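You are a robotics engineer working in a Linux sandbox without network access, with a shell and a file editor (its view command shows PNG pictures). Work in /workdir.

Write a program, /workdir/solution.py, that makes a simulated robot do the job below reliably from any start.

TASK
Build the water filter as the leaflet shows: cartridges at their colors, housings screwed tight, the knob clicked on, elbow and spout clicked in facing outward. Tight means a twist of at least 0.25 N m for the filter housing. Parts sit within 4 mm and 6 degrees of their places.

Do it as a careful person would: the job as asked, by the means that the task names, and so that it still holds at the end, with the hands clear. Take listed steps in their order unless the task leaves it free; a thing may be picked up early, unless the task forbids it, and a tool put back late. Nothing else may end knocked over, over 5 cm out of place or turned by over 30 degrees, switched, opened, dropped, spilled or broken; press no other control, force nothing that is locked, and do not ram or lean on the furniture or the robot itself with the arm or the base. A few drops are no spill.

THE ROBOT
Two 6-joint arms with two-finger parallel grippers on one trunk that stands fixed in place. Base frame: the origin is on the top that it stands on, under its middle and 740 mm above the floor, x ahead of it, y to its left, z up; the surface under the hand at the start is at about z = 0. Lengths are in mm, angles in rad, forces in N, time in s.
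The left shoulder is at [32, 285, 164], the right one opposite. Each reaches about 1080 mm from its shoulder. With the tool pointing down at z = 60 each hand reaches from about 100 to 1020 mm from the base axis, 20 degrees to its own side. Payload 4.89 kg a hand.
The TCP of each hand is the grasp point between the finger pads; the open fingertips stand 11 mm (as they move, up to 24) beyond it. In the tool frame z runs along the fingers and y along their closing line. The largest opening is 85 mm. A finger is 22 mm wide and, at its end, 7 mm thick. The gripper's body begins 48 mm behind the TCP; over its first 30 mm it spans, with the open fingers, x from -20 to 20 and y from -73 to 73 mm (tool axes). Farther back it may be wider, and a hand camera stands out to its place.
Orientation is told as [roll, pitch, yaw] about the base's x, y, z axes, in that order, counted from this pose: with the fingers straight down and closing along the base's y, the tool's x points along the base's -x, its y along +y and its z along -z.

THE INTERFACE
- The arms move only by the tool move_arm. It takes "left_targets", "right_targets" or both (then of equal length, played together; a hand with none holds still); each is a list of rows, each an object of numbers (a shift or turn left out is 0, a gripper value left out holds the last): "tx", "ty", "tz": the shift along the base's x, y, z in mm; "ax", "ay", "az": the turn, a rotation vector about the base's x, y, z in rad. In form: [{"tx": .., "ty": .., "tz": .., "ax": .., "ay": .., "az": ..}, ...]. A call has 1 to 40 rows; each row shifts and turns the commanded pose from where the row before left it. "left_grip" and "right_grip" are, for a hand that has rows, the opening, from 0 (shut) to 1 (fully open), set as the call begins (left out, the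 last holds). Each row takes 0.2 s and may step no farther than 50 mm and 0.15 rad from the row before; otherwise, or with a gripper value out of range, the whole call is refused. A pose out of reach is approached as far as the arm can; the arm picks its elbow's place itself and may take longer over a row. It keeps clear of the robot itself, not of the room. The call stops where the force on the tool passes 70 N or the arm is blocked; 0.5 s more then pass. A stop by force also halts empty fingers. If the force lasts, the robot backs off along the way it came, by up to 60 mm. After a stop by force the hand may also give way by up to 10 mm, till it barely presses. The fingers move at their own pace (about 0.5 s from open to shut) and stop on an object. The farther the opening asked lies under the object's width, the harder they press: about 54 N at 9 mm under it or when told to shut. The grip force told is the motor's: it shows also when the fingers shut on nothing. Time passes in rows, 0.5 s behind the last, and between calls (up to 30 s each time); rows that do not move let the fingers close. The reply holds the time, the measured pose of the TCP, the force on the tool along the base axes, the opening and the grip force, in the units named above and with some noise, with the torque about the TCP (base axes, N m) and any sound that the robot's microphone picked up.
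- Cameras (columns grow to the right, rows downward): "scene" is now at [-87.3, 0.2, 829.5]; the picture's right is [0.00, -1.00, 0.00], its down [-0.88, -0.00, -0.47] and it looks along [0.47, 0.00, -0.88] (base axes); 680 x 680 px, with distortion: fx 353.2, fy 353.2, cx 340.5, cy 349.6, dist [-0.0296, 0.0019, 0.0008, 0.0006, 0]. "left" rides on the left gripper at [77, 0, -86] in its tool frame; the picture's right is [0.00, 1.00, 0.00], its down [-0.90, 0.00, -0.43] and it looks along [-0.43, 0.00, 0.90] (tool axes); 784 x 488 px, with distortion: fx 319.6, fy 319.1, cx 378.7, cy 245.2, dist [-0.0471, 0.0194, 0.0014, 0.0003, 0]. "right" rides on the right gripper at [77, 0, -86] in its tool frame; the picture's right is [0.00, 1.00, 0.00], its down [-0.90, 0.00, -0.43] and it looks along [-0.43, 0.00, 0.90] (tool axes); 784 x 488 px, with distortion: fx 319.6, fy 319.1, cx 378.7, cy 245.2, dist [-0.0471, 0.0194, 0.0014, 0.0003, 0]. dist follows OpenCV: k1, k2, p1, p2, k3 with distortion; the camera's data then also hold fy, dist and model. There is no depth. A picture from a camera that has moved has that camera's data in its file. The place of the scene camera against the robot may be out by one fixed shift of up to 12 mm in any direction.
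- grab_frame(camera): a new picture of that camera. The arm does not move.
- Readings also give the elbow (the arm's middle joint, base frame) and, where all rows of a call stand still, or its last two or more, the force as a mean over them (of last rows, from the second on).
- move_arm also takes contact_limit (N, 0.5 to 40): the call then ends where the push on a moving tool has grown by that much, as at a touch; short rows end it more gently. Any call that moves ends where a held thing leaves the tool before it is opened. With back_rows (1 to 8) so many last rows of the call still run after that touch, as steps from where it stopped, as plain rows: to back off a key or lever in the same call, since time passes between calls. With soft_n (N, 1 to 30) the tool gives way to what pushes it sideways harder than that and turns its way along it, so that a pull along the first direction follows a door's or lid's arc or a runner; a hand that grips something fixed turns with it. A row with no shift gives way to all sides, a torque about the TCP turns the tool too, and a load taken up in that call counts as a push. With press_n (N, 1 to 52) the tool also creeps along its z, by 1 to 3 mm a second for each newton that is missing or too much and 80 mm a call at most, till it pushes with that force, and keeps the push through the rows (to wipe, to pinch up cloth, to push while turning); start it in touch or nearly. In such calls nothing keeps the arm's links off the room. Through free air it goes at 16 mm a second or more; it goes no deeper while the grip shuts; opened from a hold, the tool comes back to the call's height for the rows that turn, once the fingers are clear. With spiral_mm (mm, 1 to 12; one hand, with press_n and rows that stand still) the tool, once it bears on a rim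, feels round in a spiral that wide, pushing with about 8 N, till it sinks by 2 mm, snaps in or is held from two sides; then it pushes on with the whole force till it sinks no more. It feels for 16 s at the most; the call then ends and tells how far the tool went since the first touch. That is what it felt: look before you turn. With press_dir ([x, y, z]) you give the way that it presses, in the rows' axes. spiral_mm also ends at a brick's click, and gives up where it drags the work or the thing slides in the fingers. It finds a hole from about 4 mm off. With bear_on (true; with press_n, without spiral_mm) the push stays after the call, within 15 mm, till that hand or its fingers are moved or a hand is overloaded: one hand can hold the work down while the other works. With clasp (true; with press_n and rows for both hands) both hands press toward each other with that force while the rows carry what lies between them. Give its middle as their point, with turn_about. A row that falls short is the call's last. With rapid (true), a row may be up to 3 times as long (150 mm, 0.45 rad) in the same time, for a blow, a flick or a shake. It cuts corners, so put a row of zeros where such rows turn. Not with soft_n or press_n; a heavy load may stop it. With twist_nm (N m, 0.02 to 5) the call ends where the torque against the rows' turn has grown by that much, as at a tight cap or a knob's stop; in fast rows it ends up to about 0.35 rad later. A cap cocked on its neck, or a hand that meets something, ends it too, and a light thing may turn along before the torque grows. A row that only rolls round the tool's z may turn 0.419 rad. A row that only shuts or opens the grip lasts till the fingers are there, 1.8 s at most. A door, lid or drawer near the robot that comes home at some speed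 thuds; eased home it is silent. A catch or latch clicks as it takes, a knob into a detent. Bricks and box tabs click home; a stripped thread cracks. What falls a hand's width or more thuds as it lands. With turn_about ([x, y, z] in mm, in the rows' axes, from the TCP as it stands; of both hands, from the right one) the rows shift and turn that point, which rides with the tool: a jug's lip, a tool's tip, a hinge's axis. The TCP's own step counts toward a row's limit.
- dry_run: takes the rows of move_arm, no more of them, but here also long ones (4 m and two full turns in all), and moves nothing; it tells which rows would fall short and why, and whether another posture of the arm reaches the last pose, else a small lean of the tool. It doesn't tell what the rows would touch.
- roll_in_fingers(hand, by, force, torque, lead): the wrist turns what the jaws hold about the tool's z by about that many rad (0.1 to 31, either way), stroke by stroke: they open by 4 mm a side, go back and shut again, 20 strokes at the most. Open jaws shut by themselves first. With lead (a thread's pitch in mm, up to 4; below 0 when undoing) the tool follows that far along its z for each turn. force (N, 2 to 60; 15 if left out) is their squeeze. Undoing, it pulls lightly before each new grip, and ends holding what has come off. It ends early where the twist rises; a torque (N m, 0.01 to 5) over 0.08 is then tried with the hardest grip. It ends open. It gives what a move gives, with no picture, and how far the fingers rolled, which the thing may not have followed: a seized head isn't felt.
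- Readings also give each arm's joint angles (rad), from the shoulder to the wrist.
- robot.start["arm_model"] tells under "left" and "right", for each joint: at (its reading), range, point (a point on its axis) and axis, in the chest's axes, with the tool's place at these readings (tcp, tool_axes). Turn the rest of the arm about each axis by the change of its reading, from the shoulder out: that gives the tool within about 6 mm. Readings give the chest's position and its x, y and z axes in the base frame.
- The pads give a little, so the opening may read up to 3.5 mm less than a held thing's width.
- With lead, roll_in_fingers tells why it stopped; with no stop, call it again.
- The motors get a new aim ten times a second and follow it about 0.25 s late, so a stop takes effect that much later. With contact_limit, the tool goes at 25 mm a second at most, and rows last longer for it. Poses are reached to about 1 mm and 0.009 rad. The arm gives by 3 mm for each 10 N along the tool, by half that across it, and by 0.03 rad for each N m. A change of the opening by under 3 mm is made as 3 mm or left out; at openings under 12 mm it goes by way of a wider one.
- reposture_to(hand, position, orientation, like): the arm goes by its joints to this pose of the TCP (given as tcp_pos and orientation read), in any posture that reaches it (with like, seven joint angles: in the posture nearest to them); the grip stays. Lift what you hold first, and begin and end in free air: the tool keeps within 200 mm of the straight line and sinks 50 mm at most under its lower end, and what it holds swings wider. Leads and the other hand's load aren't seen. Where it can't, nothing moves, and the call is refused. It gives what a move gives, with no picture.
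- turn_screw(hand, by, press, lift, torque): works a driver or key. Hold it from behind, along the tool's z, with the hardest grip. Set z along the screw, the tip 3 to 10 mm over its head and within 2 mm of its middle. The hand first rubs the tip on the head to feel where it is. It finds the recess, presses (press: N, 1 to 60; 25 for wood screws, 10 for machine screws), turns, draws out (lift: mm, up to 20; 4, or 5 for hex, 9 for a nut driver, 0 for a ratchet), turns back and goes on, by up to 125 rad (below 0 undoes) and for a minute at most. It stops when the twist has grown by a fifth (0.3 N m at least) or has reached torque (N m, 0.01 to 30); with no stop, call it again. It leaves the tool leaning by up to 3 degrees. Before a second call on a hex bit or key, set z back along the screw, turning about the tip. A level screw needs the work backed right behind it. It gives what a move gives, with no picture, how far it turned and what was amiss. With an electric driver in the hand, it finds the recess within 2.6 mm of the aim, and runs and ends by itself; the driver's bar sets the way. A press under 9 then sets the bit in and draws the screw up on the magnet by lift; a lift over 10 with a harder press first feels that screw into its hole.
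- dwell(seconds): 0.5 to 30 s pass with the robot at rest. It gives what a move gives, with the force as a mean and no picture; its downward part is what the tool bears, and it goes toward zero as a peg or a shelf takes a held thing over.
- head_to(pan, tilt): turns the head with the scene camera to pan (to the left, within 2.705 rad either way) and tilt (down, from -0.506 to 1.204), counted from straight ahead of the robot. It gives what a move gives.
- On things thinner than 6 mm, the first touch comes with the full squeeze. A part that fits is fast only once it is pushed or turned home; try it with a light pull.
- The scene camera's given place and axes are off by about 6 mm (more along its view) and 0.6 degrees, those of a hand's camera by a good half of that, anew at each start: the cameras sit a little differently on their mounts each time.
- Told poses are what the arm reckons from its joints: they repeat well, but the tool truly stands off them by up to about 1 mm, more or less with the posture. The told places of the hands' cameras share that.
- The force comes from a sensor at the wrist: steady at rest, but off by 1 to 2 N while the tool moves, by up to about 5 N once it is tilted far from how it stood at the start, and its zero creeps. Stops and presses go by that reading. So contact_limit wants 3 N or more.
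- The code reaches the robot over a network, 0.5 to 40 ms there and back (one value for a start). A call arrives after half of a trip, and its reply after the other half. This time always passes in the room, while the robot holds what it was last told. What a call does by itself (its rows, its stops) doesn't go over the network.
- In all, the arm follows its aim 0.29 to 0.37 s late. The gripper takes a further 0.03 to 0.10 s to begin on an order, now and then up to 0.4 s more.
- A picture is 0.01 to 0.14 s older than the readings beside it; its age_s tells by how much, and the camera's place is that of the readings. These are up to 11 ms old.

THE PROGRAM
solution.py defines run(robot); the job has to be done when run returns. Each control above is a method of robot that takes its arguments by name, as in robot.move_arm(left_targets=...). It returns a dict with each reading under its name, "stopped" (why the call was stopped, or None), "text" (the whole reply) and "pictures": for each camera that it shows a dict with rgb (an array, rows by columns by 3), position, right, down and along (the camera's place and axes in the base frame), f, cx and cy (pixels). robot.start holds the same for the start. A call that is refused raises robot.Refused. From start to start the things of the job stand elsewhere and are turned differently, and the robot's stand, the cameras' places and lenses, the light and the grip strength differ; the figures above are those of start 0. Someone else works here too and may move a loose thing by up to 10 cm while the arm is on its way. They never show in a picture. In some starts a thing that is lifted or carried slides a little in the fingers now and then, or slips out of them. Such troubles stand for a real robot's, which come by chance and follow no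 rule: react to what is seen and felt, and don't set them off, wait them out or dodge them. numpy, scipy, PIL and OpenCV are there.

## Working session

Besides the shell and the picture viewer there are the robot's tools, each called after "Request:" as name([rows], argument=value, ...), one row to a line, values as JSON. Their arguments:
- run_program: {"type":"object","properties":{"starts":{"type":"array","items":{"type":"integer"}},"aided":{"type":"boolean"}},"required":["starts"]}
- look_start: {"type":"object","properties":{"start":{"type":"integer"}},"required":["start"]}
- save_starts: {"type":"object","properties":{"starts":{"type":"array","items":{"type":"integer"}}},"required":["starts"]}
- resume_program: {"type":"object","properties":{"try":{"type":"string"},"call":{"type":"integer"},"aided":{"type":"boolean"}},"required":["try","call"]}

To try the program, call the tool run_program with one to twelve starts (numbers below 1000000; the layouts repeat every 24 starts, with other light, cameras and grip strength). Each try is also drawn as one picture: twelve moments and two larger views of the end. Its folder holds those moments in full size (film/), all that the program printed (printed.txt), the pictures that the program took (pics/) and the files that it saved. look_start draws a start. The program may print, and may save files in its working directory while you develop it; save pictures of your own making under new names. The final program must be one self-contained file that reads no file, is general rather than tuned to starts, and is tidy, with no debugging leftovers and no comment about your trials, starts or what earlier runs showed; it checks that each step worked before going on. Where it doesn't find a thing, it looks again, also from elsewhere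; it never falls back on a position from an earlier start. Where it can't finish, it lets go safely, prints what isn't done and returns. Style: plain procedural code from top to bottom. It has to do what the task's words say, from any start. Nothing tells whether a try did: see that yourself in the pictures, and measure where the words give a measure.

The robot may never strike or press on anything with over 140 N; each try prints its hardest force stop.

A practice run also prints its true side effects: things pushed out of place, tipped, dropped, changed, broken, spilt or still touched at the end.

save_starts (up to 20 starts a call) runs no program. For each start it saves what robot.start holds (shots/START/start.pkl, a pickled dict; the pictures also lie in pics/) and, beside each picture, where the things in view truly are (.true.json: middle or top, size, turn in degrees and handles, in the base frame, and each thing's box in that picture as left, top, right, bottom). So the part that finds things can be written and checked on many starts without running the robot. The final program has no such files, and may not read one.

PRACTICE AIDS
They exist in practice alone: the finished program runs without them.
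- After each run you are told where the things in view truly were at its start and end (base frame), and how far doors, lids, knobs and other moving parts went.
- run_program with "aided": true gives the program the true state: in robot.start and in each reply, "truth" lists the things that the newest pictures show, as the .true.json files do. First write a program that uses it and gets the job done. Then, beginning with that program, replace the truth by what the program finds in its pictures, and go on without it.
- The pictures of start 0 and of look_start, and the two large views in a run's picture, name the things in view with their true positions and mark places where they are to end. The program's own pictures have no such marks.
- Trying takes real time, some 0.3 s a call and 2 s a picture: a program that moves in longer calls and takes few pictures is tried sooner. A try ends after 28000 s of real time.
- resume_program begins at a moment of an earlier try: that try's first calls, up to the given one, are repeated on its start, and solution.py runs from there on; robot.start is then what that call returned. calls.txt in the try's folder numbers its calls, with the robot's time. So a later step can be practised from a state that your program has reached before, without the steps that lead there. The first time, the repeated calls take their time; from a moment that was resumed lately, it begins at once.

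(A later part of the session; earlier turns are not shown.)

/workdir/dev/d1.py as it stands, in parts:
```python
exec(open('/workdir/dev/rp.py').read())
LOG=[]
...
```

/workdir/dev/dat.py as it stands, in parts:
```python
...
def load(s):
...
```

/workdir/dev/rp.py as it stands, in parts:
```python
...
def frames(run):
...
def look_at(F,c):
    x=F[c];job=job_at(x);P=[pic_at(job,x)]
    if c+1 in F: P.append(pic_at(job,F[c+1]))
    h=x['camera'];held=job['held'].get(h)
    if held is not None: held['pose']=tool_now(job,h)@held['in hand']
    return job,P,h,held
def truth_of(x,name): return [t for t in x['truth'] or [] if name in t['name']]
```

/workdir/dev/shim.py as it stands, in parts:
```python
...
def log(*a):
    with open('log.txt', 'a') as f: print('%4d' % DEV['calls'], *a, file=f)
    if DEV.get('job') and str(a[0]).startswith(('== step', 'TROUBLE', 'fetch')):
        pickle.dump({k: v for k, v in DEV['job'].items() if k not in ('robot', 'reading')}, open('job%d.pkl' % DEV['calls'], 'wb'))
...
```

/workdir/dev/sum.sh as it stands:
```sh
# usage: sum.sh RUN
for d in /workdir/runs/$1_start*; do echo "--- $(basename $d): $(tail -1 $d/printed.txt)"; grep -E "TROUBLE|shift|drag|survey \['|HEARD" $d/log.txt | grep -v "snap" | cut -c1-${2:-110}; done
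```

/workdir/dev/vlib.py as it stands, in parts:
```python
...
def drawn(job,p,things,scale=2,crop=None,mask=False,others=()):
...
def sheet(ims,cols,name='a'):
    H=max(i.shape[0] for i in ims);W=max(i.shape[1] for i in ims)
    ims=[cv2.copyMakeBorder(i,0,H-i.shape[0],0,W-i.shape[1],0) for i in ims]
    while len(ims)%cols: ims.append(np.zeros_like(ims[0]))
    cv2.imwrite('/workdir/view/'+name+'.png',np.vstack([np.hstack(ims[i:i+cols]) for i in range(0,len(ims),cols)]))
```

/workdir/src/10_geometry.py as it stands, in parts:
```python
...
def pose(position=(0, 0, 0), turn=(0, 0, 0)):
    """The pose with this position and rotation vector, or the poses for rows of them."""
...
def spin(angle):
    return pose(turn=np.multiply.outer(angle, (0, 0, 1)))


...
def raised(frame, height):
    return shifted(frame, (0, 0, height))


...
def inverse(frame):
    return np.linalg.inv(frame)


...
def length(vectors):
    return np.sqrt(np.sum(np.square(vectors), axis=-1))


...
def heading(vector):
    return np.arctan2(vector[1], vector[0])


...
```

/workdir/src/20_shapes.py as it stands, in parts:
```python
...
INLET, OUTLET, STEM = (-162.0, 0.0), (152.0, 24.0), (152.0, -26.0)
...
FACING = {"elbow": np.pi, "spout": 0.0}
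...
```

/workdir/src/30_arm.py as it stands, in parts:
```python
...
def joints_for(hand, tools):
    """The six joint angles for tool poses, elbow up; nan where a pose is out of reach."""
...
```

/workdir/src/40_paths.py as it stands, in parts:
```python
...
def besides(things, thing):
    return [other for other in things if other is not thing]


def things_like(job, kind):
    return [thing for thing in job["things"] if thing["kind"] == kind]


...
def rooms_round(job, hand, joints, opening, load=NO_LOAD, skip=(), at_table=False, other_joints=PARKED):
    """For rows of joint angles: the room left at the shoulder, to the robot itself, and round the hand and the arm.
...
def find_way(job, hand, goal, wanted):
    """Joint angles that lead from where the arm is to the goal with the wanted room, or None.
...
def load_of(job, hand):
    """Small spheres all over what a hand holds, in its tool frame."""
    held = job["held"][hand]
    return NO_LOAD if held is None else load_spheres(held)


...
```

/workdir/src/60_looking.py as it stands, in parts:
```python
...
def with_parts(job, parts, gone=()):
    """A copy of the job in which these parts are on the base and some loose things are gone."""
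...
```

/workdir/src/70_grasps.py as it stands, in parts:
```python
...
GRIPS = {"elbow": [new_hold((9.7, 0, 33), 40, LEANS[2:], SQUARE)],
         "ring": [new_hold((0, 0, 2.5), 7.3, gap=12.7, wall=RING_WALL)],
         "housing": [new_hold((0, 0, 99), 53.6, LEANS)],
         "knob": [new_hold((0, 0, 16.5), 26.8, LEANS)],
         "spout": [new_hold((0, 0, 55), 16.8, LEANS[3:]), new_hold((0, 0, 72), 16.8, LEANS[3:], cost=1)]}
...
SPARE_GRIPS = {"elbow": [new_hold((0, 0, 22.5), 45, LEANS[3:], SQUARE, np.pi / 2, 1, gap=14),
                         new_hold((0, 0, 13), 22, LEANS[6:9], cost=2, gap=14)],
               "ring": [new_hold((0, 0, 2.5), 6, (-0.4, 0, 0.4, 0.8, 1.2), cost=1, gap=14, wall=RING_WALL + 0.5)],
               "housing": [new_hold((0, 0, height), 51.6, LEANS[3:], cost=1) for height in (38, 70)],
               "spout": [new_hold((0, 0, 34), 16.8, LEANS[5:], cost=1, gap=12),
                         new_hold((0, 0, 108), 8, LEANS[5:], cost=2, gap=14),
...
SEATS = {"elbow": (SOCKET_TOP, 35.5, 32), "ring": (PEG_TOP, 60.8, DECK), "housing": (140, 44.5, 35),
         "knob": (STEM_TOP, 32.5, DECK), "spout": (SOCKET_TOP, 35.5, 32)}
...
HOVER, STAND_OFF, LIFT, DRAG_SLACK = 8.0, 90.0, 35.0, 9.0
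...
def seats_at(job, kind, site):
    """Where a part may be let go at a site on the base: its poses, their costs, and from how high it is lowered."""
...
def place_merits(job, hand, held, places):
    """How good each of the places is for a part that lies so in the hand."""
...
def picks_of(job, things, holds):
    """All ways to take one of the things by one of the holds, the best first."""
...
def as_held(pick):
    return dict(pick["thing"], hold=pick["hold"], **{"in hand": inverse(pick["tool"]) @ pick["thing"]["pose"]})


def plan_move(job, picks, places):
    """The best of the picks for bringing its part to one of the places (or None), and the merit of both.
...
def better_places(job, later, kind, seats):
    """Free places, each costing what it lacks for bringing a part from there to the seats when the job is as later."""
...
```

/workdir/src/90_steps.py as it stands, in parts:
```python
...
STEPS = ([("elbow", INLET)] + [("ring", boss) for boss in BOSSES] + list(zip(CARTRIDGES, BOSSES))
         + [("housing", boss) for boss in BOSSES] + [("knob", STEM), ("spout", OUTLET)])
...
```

Request:
run_program(starts=[36,37,38,39,40,41,43,29], aided=true)

```text
start 36: the program ran to its end; ended at 1985 s after 767 calls; force stops 0; side effects: none; picture: runs/046_start36/film.png
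truly, at the start (base frame, mm): water filter base middle [280.0, 139.0, 33.0], turned 35.0 degrees; seal ring middle [207.0, -160.0, 15.0], turned -127.0 degrees; seal ring middle [156.0, -227.0, 15.0], turned -127.0 degrees; seal ring middle [104.0, -294.0, 15.0], turned -127.0 degrees; green filter cartridge middle [297.0, 440.0, 45.0], turned -167.0 degrees; filter housing middle [319.0, 359.0, 28.0], turned -11.0 degrees; filter housing middle [371.0, 466.0, 57.0], turned -80.0 degrees; filter housing middle [435.0, 364.0, 28.0], turned 96.0 degrees; inlet elbow middle [642.0, -122.0, 9.0], turned -78.0 degrees; flow knob middle [442.0, -129.0, 11.0], turned 71.0 degrees; filter spout middle [454.0, -334.0, 10.0], turned 74.0 degrees; water filter leaflet middle [614.0, 134.0, 133.0], turned -81.0 degrees; spout holder middle [466.0, -248.0, 11.0], turned -104.0 degrees
truly, at the end (base frame, mm): water filter base middle [279.0, 139.0, 33.0], turned 35.0 degrees; white filter cartridge middle [198.0, 81.0, 95.0], turned -40.0 degrees; black filter cartridge middle [271.0, 134.0, 95.0], turned -49.0 degrees; green filter cartridge middle [345.0, 186.0, 95.0], turned 162.0 degrees; filter housing middle [344.0, 186.0, 92.0], turned -168.0 degrees; filter housing middle [198.0, 82.0, 92.0], turned 165.0 degrees; filter housing middle [271.0, 134.0, 92.0], turned -122.0 degrees; inlet elbow middle [140.0, 40.0, 55.0], turned 36.0 degrees; flow knob middle [418.0, 206.0, 41.0], turned -159.0 degrees; filter spout middle [412.0, 263.0, 113.0], turned 35.0 degrees
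Trouble: the left arm was stopped on its way. Looking again.
Trouble: not found: ring. Looking again.
Trouble: the fingers missed the housing. Looking again.
The filter is built.

start 37: the program ran to its end; ended at 2132 s after 754 calls; force stops 0; side effects: none; picture: runs/046_start37/film.png
truly, at the start (base frame, mm): water filter base middle [246.0, -143.0, 33.0], turned 141.0 degrees; seal ring middle [259.0, -411.0, 15.0], turned -65.0 degrees; white filter cartridge middle [108.0, 88.0, 45.0], turned 120.0 degrees; seal ring middle [296.0, -487.0, 15.0], turned -65.0 degrees; black filter cartridge middle [189.0, 228.0, 45.0], turned 148.0 degrees; seal ring middle [332.0, -563.0, 15.0], turned -65.0 degrees; green filter cartridge middle [183.0, 320.0, 45.0], turned 58.0 degrees; filter housing middle [330.0, 198.0, 28.0], turned -61.0 degrees; filter housing middle [435.0, 277.0, 28.0], turned -95.0 degrees; filter housing middle [540.0, 236.0, 28.0], turned 75.0 degrees; inlet elbow middle [566.0, -394.0, 9.0], turned -78.0 degrees; flow knob middle [372.0, -333.0, 11.0], turned 94.0 degrees; filter spout middle [478.0, -435.0, 19.0], turned -163.0 degrees; spout holder middle [447.0, -445.0, 11.0], turned -90.0 degrees; water filter leaflet middle [579.0, -84.0, 133.0], turned -96.0 degrees; seal rest middle [296.0, -487.0, 6.0], turned -65.0 degrees
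truly, at the end (base frame, mm): water filter base middle [235.0, -89.0, 33.0], turned 146.0 degrees; seal ring middle [169.0, -44.0, 33.0], turned -115.0 degrees; white filter cartridge middle [318.0, -144.0, 95.0], turned 34.0 degrees; black filter cartridge middle [243.0, -94.0, 95.0], turned -115.0 degrees; green filter cartridge middle [168.0, -45.0, 95.0], turned 130.0 degrees; filter housing middle [243.0, -95.0, 92.0], turned 37.0 degrees; filter housing middle [318.0, -145.0, 92.0], turned 37.0 degrees; filter housing middle [168.0, -45.0, 98.0], turned 101.0 degrees; inlet elbow middle [377.0, -184.0, 55.0], turned 145.0 degrees; flow knob middle [372.0, -333.0, 11.0], turned 94.0 degrees; filter spout middle [304.0, 423.0, 10.0], turned 42.0 degrees
Trouble: the housing is not on the base. Looking again.
Trouble: there is no way to take the housing. Looking again.
Trouble: the right arm finds no clear way. Looking again.
Trouble: the right arm finds no clear way. Looking again.
Trouble: not found: housing. Looking again.
Trouble: the right arm finds no clear way. Looking again.
Not done: housing, knob, spout

start 38: the program ran to its end; ended at 1366 s after 591 calls; force stops 0; side effects: none; picture: runs/046_start38/film.png
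truly, at the start (base frame, mm): water filter base middle [332.0, 28.0, 33.0], turned 18.0 degrees; seal ring middle [349.0, -219.0, 15.0], turned -119.0 degrees; white filter cartridge middle [209.0, 194.0, 45.0], turned -127.0 degrees; seal ring middle [308.0, -293.0, 15.0], turned -119.0 degrees; black filter cartridge middle [370.0, 330.0, 45.0], turned -81.0 degrees; seal ring middle [268.0, -367.0, 15.0], turned -119.0 degrees; filter housing middle [463.0, 249.0, 28.0], turned 4.0 degrees; filter housing middle [365.0, 439.0, 57.0], turned -78.0 degrees; filter housing middle [498.0, 416.0, 28.0], turned -105.0 degrees; inlet elbow middle [535.0, -250.0, 9.0], turned 133.0 degrees; flow knob middle [487.0, -115.0, 11.0], turned -23.0 degrees; filter spout middle [487.0, -406.0, 10.0], turned -44.0 degrees; water filter leaflet middle [641.0, 40.0, 133.0], turned -90.0 degrees; spout holder middle [447.0, -295.0, 11.0], turned -90.0 degrees; seal rest middle [308.0, -293.0, 6.0], turned -119.0 degrees
truly, at the end (base frame, mm): water filter base middle [329.0, 27.0, 33.0], turned 18.0 degrees; white filter cartridge middle [233.0, -4.0, 95.0], turned 113.0 degrees; black filter cartridge middle [319.0, 24.0, 95.0], turned 128.0 degrees; green filter cartridge middle [405.0, 51.0, 95.0], turned 59.0 degrees; filter housing middle [405.0, 51.0, 92.0], turned 41.0 degrees; filter housing middle [234.0, -3.0, 92.0], turned -5.0 degrees; filter housing middle [319.0, 24.0, 92.0], turned 43.0 degrees; inlet elbow middle [166.0, -25.0, 55.0], turned 17.0 degrees; flow knob middle [482.0, 48.0, 41.0], turned -97.0 degrees; filter spout middle [493.0, 104.0, 113.0], turned 17.0 degrees
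The filter is built.

start 39: the program ran to its end; ended at 1474 s after 649 calls; force stops 0; side effects: none; picture: runs/046_start39/film.png
truly, at the start (base frame, mm): water filter base middle [252.0, -40.0, 33.0], turned 17.0 degrees; seal ring middle [168.0, -266.0, 15.0], turned -53.0 degrees; white filter cartridge middle [301.0, 131.0, 45.0], turned -28.0 degrees; black filter cartridge middle [412.0, 349.0, 45.0], turned -156.0 degrees; seal ring middle [268.0, -402.0, 15.0], turned -53.0 degrees; green filter cartridge middle [155.0, 230.0, 45.0], turned -85.0 degrees; filter housing middle [435.0, 139.0, 28.0], turned 137.0 degrees; filter housing middle [285.0, 269.0, 28.0], turned -54.0 degrees; filter housing middle [447.0, 256.0, 28.0], turned 16.0 degrees; inlet elbow middle [387.0, -310.0, 9.0], turned 102.0 degrees; flow knob middle [387.0, -182.0, 11.0], turned -24.0 degrees; filter spout middle [416.0, -452.0, 10.0], turned -40.0 degrees; spout holder middle [470.0, -449.0, 11.0], turned -106.0 degrees; water filter leaflet middle [623.0, -128.0, 133.0], turned -93.0 degrees
truly, at the end (base frame, mm): water filter base middle [252.0, -40.0, 33.0], turned 16.0 degrees; seal ring middle [155.0, -69.0, 32.0], turned -91.0 degrees; white filter cartridge middle [156.0, -69.0, 95.0], turned 41.0 degrees; seal ring middle [243.0, -44.0, 32.0], turned -43.0 degrees; black filter cartridge middle [242.0, -43.0, 95.0], turned 49.0 degrees; seal ring middle [329.0, -18.0, 32.0], turned -5.0 degrees; green filter cartridge middle [328.0, -17.0, 95.0], turned -151.0 degrees; filter housing middle [328.0, -18.0, 92.0], turned -142.0 degrees; filter housing middle [242.0, -43.0, 92.0], turned -34.0 degrees; filter housing middle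 [156.0, -68.0, 92.0], turned -18.0 degrees; inlet elbow middle [87.0, -88.0, 55.0], turned 16.0 degrees; flow knob middle [405.0, -23.0, 41.0], turned -67.0 degrees; filter spout middle [418.0, 33.0, 113.0], turned 16.0 degrees
Trouble: the right arm was stopped on a straight way. Looking again.
The filter is built.

start 40: the program ran to its end; ended at 1694 s after 699 calls; force stops 0; side effects: none; picture: runs/046_start40/film.png
truly, at the start (base frame, mm): water filter base middle [177.0, -68.0, 33.0], turned 75.0 degrees; seal ring middle [261.0, -360.0, 15.0], turned -77.0 degrees; white filter cartridge middle [425.0, 211.0, 45.0], turned 116.0 degrees; seal ring middle [280.0, -442.0, 15.0], turned -77.0 degrees; black filter cartridge middle [265.0, 316.0, 45.0], turned 2.0 degrees; seal ring middle [299.0, -524.0, 15.0], turned -77.0 degrees; green filter cartridge middle [332.0, 285.0, 45.0], turned 176.0 degrees; filter housing middle [398.0, 84.0, 28.0], turned 24.0 degrees; filter housing middle [462.0, 352.0, 28.0], turned 109.0 degrees; filter housing middle [570.0, 224.0, 28.0], turned -77.0 degrees; inlet elbow middle [420.0, -253.0, 9.0], turned -172.0 degrees; flow knob middle [319.0, -282.0, 11.0], turned 82.0 degrees; filter spout middle [550.0, -441.0, 10.0], turned 82.0 degrees; water filter leaflet middle [610.0, -87.0, 133.0], turned -86.0 degrees; spout holder middle [526.0, -393.0, 11.0], turned -84.0 degrees; seal rest middle [280.0, -442.0, 6.0], turned -77.0 degrees
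truly, at the end (base frame, mm): water filter base middle [177.0, -69.0, 33.0], turned 74.0 degrees; white filter cartridge middle [150.0, -165.0, 95.0], turned -18.0 degrees; black filter cartridge middle [174.0, -79.0, 95.0], turned 8.0 degrees; green filter cartridge middle [199.0, 9.0, 95.0], turned -167.0 degrees; filter housing middle [174.0, -78.0, 92.0], turned 36.0 degrees; filter housing middle [199.0, 8.0, 92.0], turned 25.0 degrees; filter housing middle [150.0, -165.0, 92.0], turned 107.0 degrees; inlet elbow middle [131.0, -233.0, 55.0], turned 75.0 degrees; flow knob middle [243.0, 71.0, 41.0], turned 124.0 degrees; filter spout middle [203.0, 111.0, 113.0], turned 74.0 degrees
Trouble: the right arm finds no clear way. Looking again.
The filter is built.

start 41: the program ran to its end; ended at 1323 s after 547 calls; force stops 0; side effects: none; picture: runs/046_start41/film.png
truly, at the start (base frame, mm): water filter base middle [293.0, -4.0, 33.0], turned -7.0 degrees; seal ring middle [195.0, -196.0, 15.0], turned -82.0 degrees; white filter cartridge middle [149.0, 120.0, 45.0], turned 116.0 degrees; seal ring middle [207.0, -280.0, 15.0], turned -82.0 degrees; black filter cartridge middle [403.0, 467.0, 45.0], turned 73.0 degrees; seal ring middle [220.0, -363.0, 15.0], turned -82.0 degrees; green filter cartridge middle [243.0, 269.0, 45.0], turned -44.0 degrees; filter housing middle [361.0, 160.0, 28.0], turned 98.0 degrees; filter housing middle [351.0, 279.0, 57.0], turned -97.0 degrees; filter housing middle [507.0, 278.0, 28.0], turned 110.0 degrees; inlet elbow middle [416.0, -424.0, 9.0], turned 146.0 degrees; flow knob middle [294.0, -354.0, 11.0], turned -49.0 degrees; filter spout middle [427.0, -505.0, 10.0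], turned -139.0 degrees; spout holder middle [447.0, -345.0, 11.0], turned -90.0 degrees; water filter leaflet middle [608.0, -67.0, 133.0], turned -87.0 degrees
truly, at the end (base frame, mm): water filter base middle [292.0, -2.0, 33.0], turned -7.0 degrees; white filter cartridge middle [192.0, 10.0, 95.0], turned 145.0 degrees; black filter cartridge middle [282.0, -1.0, 95.0], turned -145.0 degrees; seal ring middle [370.0, -12.0, 32.0], turned 108.0 degrees; green filter cartridge middle [371.0, -12.0, 95.0], turned 158.0 degrees; filter housing middle [371.0, -12.0, 92.0], turned -89.0 degrees; filter housing middle [192.0, 10.0, 92.0], turned -53.0 degrees; filter housing middle [282.0, -1.0, 92.0], turned -72.0 degrees; inlet elbow middle [122.0, 19.0, 55.0], turned -7.0 degrees; flow knob middle [439.0, -46.0, 41.0], turned -90.0 degrees; filter spout middle [473.0, 0.0, 113.0], turned -7.0 degrees
The filter is built.

start 43: the program ran to its end; ended at 1509 s after 633 calls; force stops 0; side effects: none; picture: runs/046_start43/film.png
truly, at the start (base frame, mm): water filter base middle [307.0, 54.0, 33.0], turned 26.0 degrees; seal ring middle [84.0, -128.0, 15.0], turned -54.0 degrees; white filter cartridge middle [329.0, 319.0, 45.0], turned 71.0 degrees; seal ring middle [134.0, -196.0, 15.0], turned -54.0 degrees; black filter cartridge middle [271.0, 568.0, 45.0], turned -132.0 degrees; seal ring middle [183.0, -264.0, 15.0], turned -54.0 degrees; green filter cartridge middle [209.0, 433.0, 45.0], turned 149.0 degrees; filter housing middle [248.0, 234.0, 28.0], turned 9.0 degrees; filter housing middle [424.0, 511.0, 28.0], turned 53.0 degrees; filter housing middle [447.0, 343.0, 28.0], turned 156.0 degrees; inlet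 elbow middle [590.0, -149.0, 9.0], turned -108.0 degrees; flow knob middle [434.0, -173.0, 11.0], turned 45.0 degrees; filter spout middle [444.0, -324.0, 10.0], turned 138.0 degrees; spout holder middle [407.0, -275.0, 11.0], turned -89.0 degrees; water filter leaflet middle [638.0, 130.0, 133.0], turned -92.0 degrees
truly, at the end (base frame, mm): water filter base middle [306.0, 54.0, 33.0], turned 26.0 degrees; white filter cartridge middle [216.0, 12.0, 95.0], turned -105.0 degrees; black filter cartridge middle [296.0, 51.0, 95.0], turned 63.0 degrees; green filter cartridge middle [377.0, 89.0, 95.0], turned 6.0 degrees; filter housing middle [215.0, 11.0, 92.0], turned -10.0 degrees; filter housing middle [297.0, 50.0, 92.0], turned 52.0 degrees; filter housing middle [378.0, 89.0, 92.0], turned 35.0 degrees; inlet elbow middle [151.0, -19.0, 55.0], turned 26.0 degrees; flow knob middle [454.0, 96.0, 41.0], turned 157.0 degrees; filter spout middle [458.0, 153.0, 113.0], turned 24.0 degrees
The filter is built.

start 29: the program ran to its end; ended at 1522 s after 640 calls; force stops 0; side effects: none; picture: runs/046_start29/film.png
truly, at the start (base frame, mm): water filter base middle [230.0, 174.0, 33.0], turned -15.0 degrees; seal ring middle [154.0, -95.0, 15.0], turned -62.0 degrees; seal ring middle [194.0, -169.0, 15.0], turned -62.0 degrees; black filter cartridge middle [248.0, 626.0, 45.0], turned -155.0 degrees; seal ring middle [233.0, -244.0, 15.0], turned -62.0 degrees; green filter cartridge middle [263.0, 506.0, 45.0], turned -148.0 degrees; filter housing middle [360.0, 338.0, 57.0], turned -63.0 degrees; filter housing middle [471.0, 468.0, 28.0], turned -5.0 degrees; filter housing middle [512.0, 375.0, 28.0], turned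 -1.0 degrees; inlet elbow middle [425.0, -94.0, 9.0], turned -91.0 degrees; flow knob middle [294.0, -102.0, 11.0], turned -180.0 degrees; filter spout middle [598.0, -242.0, 10.0], turned 48.0 degrees; water filter leaflet middle [636.0, 103.0, 133.0], turned -89.0 degrees; spout holder middle [447.0, -245.0, 11.0], turned -90.0 degrees
truly, at the end (base frame, mm): water filter base middle [230.0, 173.0, 33.0], turned -15.0 degrees; white filter cartridge middle [133.0, 200.0, 95.0], turned -9.0 degrees; black filter cartridge middle [219.0, 176.0, 95.0], turned -49.0 degrees; green filter cartridge middle [306.0, 152.0, 95.0], turned 106.0 degrees; filter housing middle [133.0, 199.0, 92.0], turned -153.0 degrees; filter housing middle [220.0, 176.0, 92.0], turned 17.0 degrees; filter housing middle [307.0, 152.0, 92.0], turned 178.0 degrees; inlet elbow middle [65.0, 218.0, 55.0], turned -14.0 degrees; flow knob middle [370.0, 108.0, 41.0], turned -170.0 degrees; filter spout middle [410.0, 149.0, 113.0], turned -16.0 degrees
The filter is built.
```

```bash
cd /workdir && sh dev/sum.sh 046 190; grep -n "== step 9" runs/046_start37/log.txt; awk '/== step 9/{f=1} f' runs/046_start37/log.txt | grep -v "still\|found\|truth" | cut -c1-170 | head -90
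```

```text
--- 046_start29: The filter is built.
  33 shift black cartridge -inf
  50 shift housing -inf
  66 shift housing -inf
--- 046_start36: The filter is built.
  33 shift elbow -inf
  52 shift spout 5.498353672891213
 145 TROUBLE the left arm was stopped on its way | stopped in row 19 (left hand): the held thing left the tool; the commanded pose is now the measured one [271.8  57.9 137.9]
 196 survey ['ring'] [('spout', array([403.,   3.,  10.]), np.float64(-0.08), False)]
 196 TROUBLE not found: ring | None [401.9   3.5 241.1]
 571 TROUBLE the fingers missed the housing | None [363.5 349.7  33.5]
--- 046_start37: Not done: housing, knob, spout
  40 shift spout 3.469069962384877
 517 TROUBLE the housing is not on the base | None [189.5 -91.5 244.3]
 573 TROUBLE there is no way to take the housing | None [193.5 -84.6 238.2]
 622 TROUBLE the right arm finds no clear way | None [192.9 -83.9 182.5]
 669 TROUBLE the right arm finds no clear way | None [166.6 -64.9 184.4]
 705 survey ['housing'] []
 705 TROUBLE not found: housing | None [ 229.3 -138.1  229.6]
 750 TROUBLE the right arm finds no clear way | None [167.  -62.6 182.2]
--- 046_start38: The filter is built.
  33 shift elbow -inf
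--- 046_start39: The filter is built.
 542 TROUBLE the right arm was stopped on a straight way | stopped in row 6 (right hand): the held thing left the tool; the commanded pose is now the measured one [ 389.4 -184.9   63.1]
--- 046_start40: The filter is built.
  33 shift housing -inf
  47 shift spout -inf
  57 TROUBLE the right arm finds no clear way | None [ 575.9 -472.8   62.9]
--- 046_start41: The filter is built.
--- 046_start43: The filter is built.
  68 shift elbow -inf
  82 shift spout 2.285539374845324
361: 478 == step 9 housing 1114.3
 478 == step 9 housing 1114.3
 478 fetch housing left [525.49 180.83  27.88] lie [-0.93 -0.   -0.36] merit 7.5
 482   base [  0. 432.] [  0. 626.] [ 0.29 -0.11  0.01 -0.42  0.28 -0.15]
 482   locate housing True 0.64 10675 0.63
 484   feel [-0.31  0.01  0.26] [0.7, 0.5, -0.2] 
 485   closed housing 53.5 52.7
 488   base [0.] [0.] [0. 0. 0. 0. 0. 0.]
 490   base [  0. 363.] [  0. 558.] [-0.23 -0.03  0.   -0.29 -0.01  0.02]
 490   held [0.59 0.58 0.54] 0 [ 0.84 -0.41  0.97  2.71  0.28  1.5 ]
 490   line up [ -0.32  -0.02 -33.97]
 495   base [84.] [187.] [ 0.43 -0.46  0.05  0.03  0.75  0.32]
 497   base [ 86. 310.] [188. 498.] [ 0.18 -0.18 -0.04  0.    0.75  1.04]
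 497   held [0.59 0.59 0.6 ] 0 [-0.11  0.36  0.21 -2.45  0.04 -0.91]
 497   line up [-1.08  0.15 -0.2 ]
 501   feel [-0.88 -0.15 -1.21] [-2.9, 3.0, -1.3] 
 506   base [516.] [892.] [-0.13 -0.46 -0.38  0.56  0.21 -4.56]
 506   inspect housing [0.49] [-0.34 -1.19  2.17 -0.95  0.73  4.69]
 508   feel [0.99 0.05 0.55] [0.9, -0.3, 0.5] 
 509   closed housing 53.5 51.9
 511   turn -5.52 [ 0.2  0.  -2.3] [-3.6, 2.7, 7.8] [-0.17, 0.16, 0.05] 
 517   base [267.] [900.] [ -0.2   -4.12  -0.16  -0.18  -0.01 -10.46]
 517   inspect housing [0.23] [-0.27  1.06  1.64 -1.24 -0.61 -0.22]
 517 TROUBLE the housing is not on the base | None [189.5 -91.5 244.3]
 568 survey [] [('housing', array([196., -82.,  93.]), np.float64(1.0), np.True_), ('spout', array([304., 423.,  10.]), np.float64(-0.08), False)]
 568 clear up housing
 568 fetch housing right [194.45 -83.62  41.28] lie [ 0. -0. -1.] merit 7.6
 573   base [413. 142.] [761. 187.] [-0.01 -0.05 -0.13 -0.1  -0.05  1.23]
 573   locate housing True 0.93 1183 0.47
 573 TROUBLE there is no way to take the housing | None [193.5 -84.6 238.2]
 611 survey [] [('housing', array([194., -84.,  98.]), np.float64(1.0), np.True_)]
 611 clear up housing
 611 fetch housing right [194.16 -82.78  41.53] lie [ 0.  0. -1.] merit 7.6
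 615   base [199. 136.] [335. 172.] [ 0.76 -0.03  0.05 -0.37  0.24  2.13]
 615   locate housing True 0.0 0 0.51
 620   feel [-0.68 -0.26 -0.21] [0.6, -0.1, 0.9] 
 621   closed housing 53.5 52.5
 622 TROUBLE the right arm finds no clear way | None [192.9 -83.9 182.5]
 623   feel [-0.9 -0.6  0. ] [1.1, 0.2, -16.1] 
 624   feel [ -0.7   0.1 200. ] [0.2, -0.3, -15.0] stopped in row 5 (right hand): the force
 661 survey [] [('housing', array([167., -65.,  97.]), np.float64(1.0), np.True_)]
 661 clear up housing
 661 fetch housing right [167.6  -64.78  40.81] lie [-0. -0. -1.] merit 7.6
 665   base [456. 108.] [806. 137.] [ 0.01  0.01 -0.25 -0.33  0.01 -0.22]
 665   locate housing True 0.94 1099 0.46
 667   feel [ 0.28 -1.06 -0.19] [0.4, 0.1, 0.9] 
 668   closed housing 52.8 49.2
 669 TROUBLE the right arm finds no clear way | None [166.6 -64.9 184.4]
 670   feel [-0.2 -0.4 -0.5] [-0.2, 0.4, -18.1] 
 671   feel [ -0.3   0.5 151. ] [-1.5, 0.4, -14.7] stopped in row 30 (right hand): the forc
 673   feel [ 0.66 -0.74 -0.99] [0.2, -0.1, 0.5] 
 705 survey ['housing'] []
 742 survey [] [('housing', array([166., -65.,  98.]), np.float64(1.0), np.True_)]
 742 clear up housing
 742 fetch housing right [166.59 -64.51  40.98] lie [ 0.  0. -1.] merit 7.6
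 746   base [255. 139.] [427. 183.] [ 0.56 -0.27  0.02  0.12 -0.03  0.29]
 746   locate housing True 0.0 0 0.53
 748   feel [1.15 0.82 0.28] [0.7, 0.3, 0.3] 
 749   closed housing 53.3 50.1
 750 TROUBLE the right arm finds no clear way | None [167.  -62.6 182.2]
 751   feel [0.4 0.8 0.4] [0.9, -0.4, -16.2] 
 752   feel [  0.6  -0.2 200.6] [1.3, -0.7, -14.4] stopped in row 4 (right hand): the force
```

```bash
cd /workdir && cat > /tmp/v.py <<'EOF'
exec(open('/workdir/dev/rp.py').read())
F=frames('046_start37');last=None
for c,x in F.items():
    t=truth_of(x,'base')
    if t and (last is None or length(np.subtract(t[0]['centre'],last['centre']))>1.5 or abs(t[0]['yaw']-last['yaw'])>1):
        last=t[0];b=x['job']['base']['pose'];print(c,t[0]['centre'],t[0]['yaw'],b[:3,3],np.degrees(heading(b[:3,0])).round(1))
ims=[]
for c in 506,517:
    job,P,h,held=look_at(F,c);ims.append(drawn(job,P[0],[job['base']],1));print([(t['centre'],t['tilt']) for t in truth_of(F[c],'housing')])
sheet(ims,2)
EOF
python3 /tmp/v.py; sed -n '505,520p' runs/046_start37/calls.txt | cut -c1-200
```

```text
3 [246.0, -143.0, 33.0] 141.0 [0. 0. 0.] 0.0
332 [248.0, -142.0, 33.0] 141.0 [ 247.34 -142.36   -0.38] 141.9
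517 [254.0, -137.0, 33.0] 139.0 [ 250.19 -142.06   -0.38] 141.4
627 [227.0, -118.0, 33.0] 138.0 [ 254.49 -135.94    0.05] 139.0
[([257.0, -148.0, 92.0], 0), ([327.0, -205.0, 92.0], 0), ([187.0, -92.0, 101.0], 0)]
[([262.0, -143.0, 92.0], 0), ([330.0, -202.0, 92.0], 0), ([194.0, -84.0, 98.0], 0)]
505 1184.0 s move_arm
506 1184.0 s grab_frame
507 1187.3 s move_arm
508 1190.1 s move_arm
509 1191.2 s move_arm
510 1199.8 s move_arm
511 1204.0 s move_arm
512 1205.5 s move_arm
513 1207.2 s move_arm
514 1209.2 s move_arm
515 1217.9 s move_arm
516 1219.3 s move_arm
517 1219.3 s grab_frame
518 1222.2 s move_arm
519 1227.6 s move_arm
520 1227.6 s grab_frame
```

View /workdir/view/a.png

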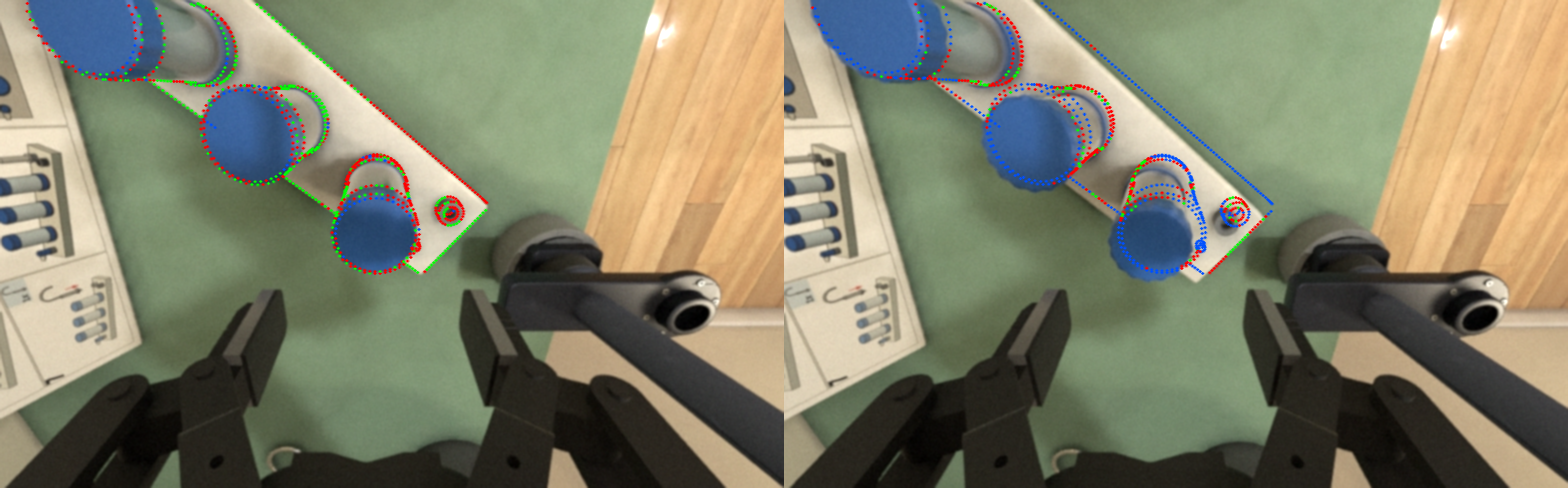

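```bash
cd /workdir && cat > /tmp/v.py <<'EOF'
import glob,re,numpy as np
R=[]
for f in glob.glob('/workdir/runs/04[46]_start*/log.txt'):
    for l in open(f):
        if '  base [' in l:
            a=[np.array(x.split(),float) for x in re.findall(r'\[([^\]]*)\]',l)]
            if a[1].sum()>200: R.append((a[0].sum()/a[1].sum(),np.hypot(*a[2][:2]),abs(a[2][5]),a[1].sum(),f.split('/')[3],l.split()[0]))
s=np.array([r[0] for r in R]);print(len(R),np.percentile(s,[0.5,1,2,5,10,25,50,90]).round(2))
for r in sorted(R)[:14]: print(np.round(r[:4],2),r[4:])
print('moves');
for r in sorted(R,key=lambda r:-r[1]-r[2]/6)[:14]: print(np.round(r[:4],2),r[4:])
EOF
python3 /tmp/v.py; sed -n '/ 145 TROUBLE/,/== step/p' runs/046_start36/log.txt | grep -v "still\|truth" | cut -c1-150 | head -50; grep -B8 "571 TROUBLE" runs/046_start36/log.txt | cut -c1-170
```

```text
1150 [0.46 0.49 0.51 0.54 0.56 0.59 0.62 0.71]
[  0.25   2.86  28.39 228.  ] ('044_start32', '443')
[3.000e-01 4.120e+00 1.046e+01 9.000e+02] ('046_start37', '517')
[  0.4    0.64   2.08 362.  ] ('046_start37', '403')
[4.20e-01 1.43e+00 6.00e-02 4.49e+02] ('044_start32', '445')
[  0.43   0.86  10.5  266.  ] ('046_start36', '613')
[4.50e-01 3.60e-01 2.40e-01 9.39e+02] ('046_start39', '213')
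[  0.46   1.37   8.07 324.  ] ('044_start27', '356')
[4.700e-01 2.580e+00 1.814e+01 7.140e+02] ('044_start30', '324')
[4.70e-01 1.35e+00 1.14e+00 6.74e+02] ('044_start30', '293')
[4.700e-01 2.400e-01 3.800e-01 1.238e+03] ('044_start30', '455')
[  0.48   0.66   1.47 387.  ] ('044_start34', '431')
[4.90e-01 3.70e-01 2.50e+00 4.01e+02] ('046_start41', '406')
[4.900e-01 3.100e-01 2.700e-01 1.245e+03] ('044_start30', '443')
[4.900e-01 1.470e+00 2.800e+00 1.233e+03] ('044_start30', '418')
moves
[  0.52   3.21  30.6  206.  ] ('044_start30', '317')
[  0.25   2.86  28.39 228.  ] ('044_start32', '443')
[  0.6    3.15  16.96 491.  ] ('044_start30', '497')
[3.000e-01 4.120e+00 1.046e+01 9.000e+02] ('046_start37', '517')
[4.700e-01 2.580e+00 1.814e+01 7.140e+02] ('044_start30', '324')
[  0.6    2.81  16.63 454.  ] ('044_start30', '109')
[  0.66   3.37  11.43 364.  ] ('044_start30', '98')
[  0.6    2.5   11.64 441.  ] ('046_start29', '395')
[  0.56   2.74   7.31 544.  ] ('046_start36', '291')
[  0.62   2.47   8.76 488.  ] ('044_start32', '76')
[5.80e-01 2.65e+00 7.36e+00 5.91e+02] ('044_start32', '97')
[7.60e-01 2.46e+00 7.51e+00 1.04e+03] ('044_start32', '83')
[5.90e-01 2.01e+00 9.94e+00 7.54e+02] ('046_start36', '299')
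[5.600e-01 1.720e+00 1.143e+01 9.350e+02] ('046_start36', '624')
 145 TROUBLE the left arm was stopped on its way | stopped in row 19 (left hand): the held thing left the tool; the commanded pose is now the measured
 148   found ring True [312.92 107.81  42.75] (np.float64(0.4580342949600963), np.float64(60.71352005004883)) 0.5226192728678385
 148   found spout False [403.12   2.59   9.94] (np.float64(0.7963274987358127), np.float64(842.3335571289062)) 0.6307580336084906
 161   found ring True [314.89 106.64  31.89] (np.float64(0.7446161929419914), np.float64(288.13770294189453)) 0.6899566650390625
 161   found spout False [402.76   2.21   9.97] (np.float64(0.6650700489078062), np.float64(7964.0770263671875)) 0.4447515147506811
 174   found spout False [402.95   3.22   9.95] (np.float64(0.7386504700673947), np.float64(13408.8125)) 0.4573513618985513
 189   found spout False [402.95   3.23   9.95] (np.float64(0.7382026482201594), np.float64(13408.69189453125)) 0.4592496685515669
 196   found spout False [402.97   3.31   9.95] (np.float64(0.7557125051330852), np.float64(13500.114013671875)) 0.46443536526520895
 196 survey ['ring'] [('spout', array([403.,   3.,  10.]), np.float64(-0.08), False)]
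 196 TROUBLE not found: ring | None [401.9   3.5 241.1]
 199   found ring True [309.98 105.55  44.2 ] (np.float64(0.5844138470517932), np.float64(57.684574127197266)) 0.521180419921875
 212   found ring True [311.98 106.69  33.15] (np.float64(0.5108845886623181), np.float64(63.930809020996094)) 0.7741050720214844
 219   found ring True [313.8  107.61  31.8 ] (np.float64(0.875625357554624), np.float64(938.3740568161011)) 0.7917815802332102
 219 survey [] [('ring', array([312., 107.,  33.]), np.float64(1.0), np.True_)]
 219 clear up ring
 219 fetch ring left [313.86 107.57  29.3 ] lie [-0. -0. -1.] merit 7.6
 223   base [480. 227.] [652. 414.] [-0.36  0.01 -0.11 -0.18 -0.03 -0.24]
 223   locate ring True 0.87 441 0.78
 227   feel [0.11 0.43 3.74] [-0.9, 1.0, 1.0] stopped in row 30 (left hand): the force
 229   closed ring 7.3 49.7
 232   base [11.] [13.] [-0.    0.79  0.02 -0.01 -0.    0.18]
 234   base [11. 72.] [ 14. 110.] [ 0.28  0.11  0.21 -0.08  0.25  0.39]
 234   held [0.66 0.63 0.66] 0 [-0.09  0.09 -0.69  0.22  0.07  0.05]
 235   feel [-0.4   0.45  0.35] [-0.6, 0.8, 0.6] 
 236   feel [-0.4  -0.05  3.75] [-0.2, 0.9, 1.2] stopped in row 20 (left hand): the force
 240   found ring False [ 300.55 -281.05    2.5 ] (np.float64(0.7476836160118573), np.float64(267.4930419921875)) 0.7604926203338194
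 253   found ring False [ 300.71 -282.14    2.46] (np.float64(0.8276096670290984), np.float64(2616.0624389648438)) 0.7303133201946543
 259   found ring False [ 300.56 -281.9     2.49] (np.float64(0.914633321359925), np.float64(4081.6350708007812)) 0.8411764705882353
 259 survey [] [('ring', array([ 301., -282.,    2.]), np.float64(1.0), False)]
 259 == step 2 ring 746.5
 561   turn -0.02 [ 0.1  0.1 -0.1] [-4.9, 3.3, 17.6] [-0.02, 0.0, 0.75] 
 564 == step 9 housing 1467.7
 564 fetch housing left [261.82 369.43  28.03] lie [-0.84 -0.   -0.54] merit 7.4
 567       truth housing [271.0, 133.0, 92.0] tilt 0 yaw -122.0
 568   base [280. 379.] [488. 584.] [ 0.63 -1.09 -0.36  0.21  0.87 -1.72]
 568   locate housing True 0.64 9951 0.54
 570   feel [-0.58 -0.25  0.3 ] [-0.7, -0.4, 2.3] 
 571   closed housing 42.3 0.0
 571 TROUBLE the fingers missed the housing | None [363.5 349.7  33.5]
```

```bash
cd /workdir && cat > /tmp/v.py <<'EOF'
exec(open('/workdir/dev/rp.py').read())
F=frames('046_start36');last=None
for c,x in F.items():
    if 560<c<600: print(c,x['camera'],[(t['centre'],t['yaw']) for t in truth_of(x,'housing') if t['tilt']>10])
ims=[]
for c in 567,575:
    c=min(k for k in F if k>=c);job,P,h,held=look_at(F,c);ims.append(drawn(job,P[0],things_like(job,'housing'),1))
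sheet(ims,2)
EOF
python3 /tmp/v.py; grep -n "fetch\|TROUBLE\|survey" runs/046_start36/log.txt | sed -n '/564/,$p' | cut -c1-200; sed -n '/  47 shift/,/== step/p' runs/046_start40/log.txt | grep -v "still\|truth" | cut -c1-170
```

```text
567 left [([319.0, 359.0, 28.0], -11.0)]
568 scene [([319.0, 359.0, 28.0], -11.0)]
576 scene [([369.0, 428.0, 28.0], 85.0)]
578 left [([369.0, 428.0, 28.0], 85.0)]
580 left [([369.0, 428.0, 28.0], 85.0)]
582 left [([369.0, 428.0, 28.0], 85.0)]
585 right [([369.0, 428.0, 28.0], 85.0)]
588 right [([369.0, 428.0, 28.0], 85.0)]
591 right [([369.0, 428.0, 28.0], 85.0)]
594 left [([369.0, 428.0, 28.0], 85.0)]
596 left [([369.0, 428.0, 28.0], 85.0)]
598 left [([369.0, 428.0, 28.0], 85.0)]
546: 564 fetch housing left [261.82 369.43  28.03] lie [-0.84 -0.   -0.54] merit 7.4
552: 571 TROUBLE the fingers missed the housing | None [363.5 349.7  33.5]
585: 598 survey [] [('housing', array([369., 429.,  27.]), np.float64(-0.01), False)]
587: 598 fetch housing left [312.15 433.53  27.77] lie [-0.84 -0.   -0.54] merit 7.6
641: 685 fetch knob right [ 441.82 -129.9    -0.07] lie [-0.  0. -1.] merit 7.8
674: 721 fetch spout left [375.68  82.48  14.65] lie [-0.72 -0.   -0.7 ] merit 5.6
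  47 shift spout -inf
  47 fetch spout right [ 466.69 -458.91   14.73] lie [-1. -0. -0.] merit 6.5
  52   base [  0. 213.] [  0. 333.] [-0.63  0.2  -0.03 -0.04  0.02  1.95]
  52   locate spout True 0.7 4564 0.49
  55   feel [ 0.35 -0.48  0.67] [0.6, -0.4, 0.3] 
  56   closed spout 8.1 49.9
  57 TROUBLE the right arm finds no clear way | None [ 575.9 -472.8   62.9]
  58   feel [0.5 0.1 0.6] [1.0, 0.3, -1.6] 
  60   base [119.] [172.] [ 0.4   1.49 -0.05 -0.03 -0.01  0.06]
  62   base [123. 261.] [173. 397.] [ 0.34  0.93 -0.19 -0.24  0.27  3.64]
  62   held [0.24 0.39 0.23] 1 [ 0.69 -0.59  0.39  0.43 -0.18  1.74]
  63   feel [ 1.45 -1.23  0.58] [0.5, -0.1, -0.7] 
  64   feel [-0.25  1.17  3.28] [0.3, -0.1, 0.7] stopped in row 21 (right hand): the forc
  69   found housing False [ 381.63 -102.32   27.27] (np.float64(0.7165741138390457), np.float64(1963.100341796875)) 0.6050751669365063
  69   found spout False [262.06 199.93   9.94] (np.float64(0.6975782361859363), np.float64(956.7833862304688)) 0.48236246942316446
  82   found housing False [ 382.39 -100.23   27.28] (np.float64(0.6158780216231194), np.float64(13171.320556640625)) 0.4783204523943858
  82   found spout False [260.27 201.44   9.93] (np.float64(0.6262305863976029), np.float64(7675.64697265625)) 0.36391663216875647
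  96   found housing False [ 382.12 -100.22   27.22] (np.float64(0.6653111277047707), np.float64(27420.55029296875)) 0.5238454226230054
  96   found spout False [259.87 201.02   9.99] (np.float64(0.6763782316258772), np.float64(14247.69384765625)) 0.4393654605294889
  96 survey [] [('housing', array([ 382., -100.,   27.]), np.float64(-0.01), False), ('spout', array([260., 201.,  10.]), np.float64(-0.08), False)]
  96 == step 0 elbow 312.4
```

View /workdir/view/a.png

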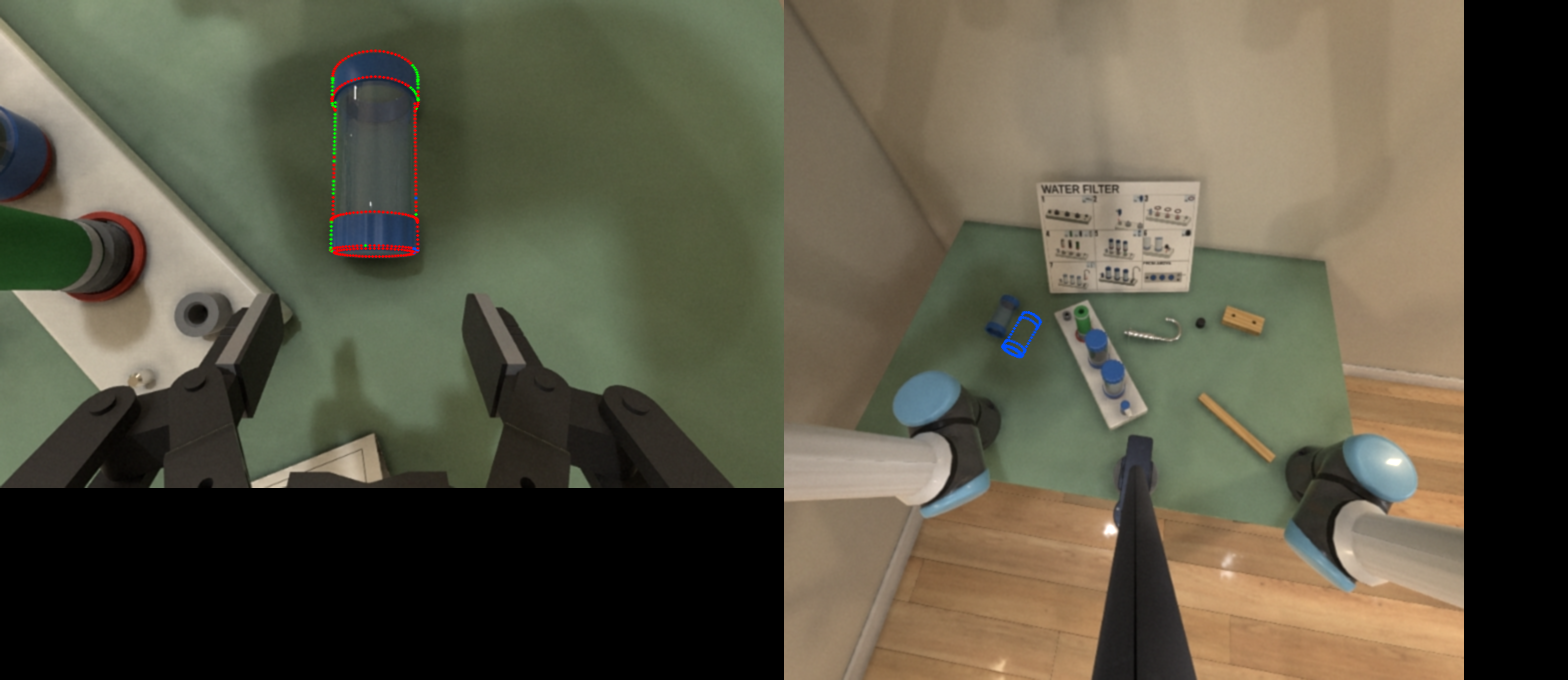

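```bash
cd /workdir && cat > /tmp/v.py <<'EOF'
exec(open('/workdir/dev/rp.py').read())
job=pickle.load(open('runs/046_start40/job47.pkl','rb'));F=frames('046_start40');job['reading']=dict(F[52]['before'])
parts=[(k,pose(s+(SEATS[k][2],))@spin(FACING.get(k,0))) for k,s in STEPS[:11]]
gone=[t for t in job['things'] if t['kind'] in GRIPS and t['kind']!='spout']
later=with_parts(job,parts,gone);things=things_like(later,'spout');seats=seats_at(later,'spout',OUTLET)
holds=GRIPS['spout']+SPARE_GRIPS['spout'];places=better_places(job,later,'spout',seats)
pick,m=plan_move(job,picks_of(job,things,holds),places);h=pick['hand'];print(h,m,pick['tool'][:3,3])
held=as_held(pick);job['held'][h]=held;job['things']=besides(job['things'],things[0]);job['opening'][h]=8
j=joints_for(h,raised(pick['tool'],LIFT));job['reading'][h+'_joint angles']=np.insert(j,2,0)
mer=place_merits(job,h,held,places)
for i in np.argsort(-mer)[:6]:
    goal=raised(places['poses'][i],55)@inverse(held['in hand']);g=joints_for(h,goal)
    print(i,mer[i].round(1),goal[:3,3],j,g,rooms_round(job,h,np.array([j,g]),8,load_of(job,h)).round().tolist(),[find_way(job,h,g,w) is not None for w in (28,14,5)])
EOF
python3 /tmp/v.py
```

```text
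right 9.90793532412397 [ 575.14 -473.68   27.03]
35 3.4 [539.05 260.37  82.  ] [-0.36  0.3   1.99  2.21  1.59 -0.22] [ 0.82  0.94  0.86  1.8   1.66 -1.54] [[133.0, 895.0, 396.0, 19.0, 37.0, 32.0], [148.0, 507.0, 692.0, 21.0, 37.0, 32.0]] [False, False, False]
16 3.4 [289.21 172.13  82.  ] [-0.36  0.3   1.99  2.21  1.59 -0.22] [0.96 0.49 1.65 2.09 1.5  0.96] [[133.0, 895.0, 396.0, 19.0, 37.0, 32.0], [148.0, 438.0, 499.0, 31.0, 37.0, 32.0]] [True, True, True]
21 3.2 [219.63 199.05  82.  ] [-0.36  0.3   1.99  2.21  1.59 -0.22] [ 1.12  0.46  1.73  2.28  1.6  -2.81] [[133.0, 895.0, 396.0, 19.0, 37.0, 32.0], [148.0, 416.0, 476.0, 16.0, 37.0, 32.0]] [False, True, True]
23 3.2 [260.95 159.63  82.  ] [-0.36  0.3   1.99  2.21  1.59 -0.22] [0.98 0.42 1.78 2.22 1.49 1.77] [[133.0, 895.0, 396.0, 19.0, 37.0, 32.0], [148.0, 484.0, 460.0, 40.0, 37.0, 32.0]] [True, True, True]
17 3.0 [300.37 200.95  82.  ] [-0.36  0.3   1.99  2.21  1.59 -0.22] [0.99 0.57 1.51 1.99 1.55 0.21] [[133.0, 895.0, 396.0, 19.0, 37.0, 32.0], [148.0, 372.0, 542.0, 15.0, 37.0, 32.0]] [False, True, True]
22 2.0 [232.13 170.79  82.  ] [-0.36  0.3   1.99  2.21  1.59 -0.22] [1.05 0.41 1.81 2.3  1.53 2.62] [[133.0, 895.0, 396.0, 19.0, 37.0, 32.0], [148.0, 480.0, 450.0, 27.0, 37.0, 32.0]] [True, True, True]
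```

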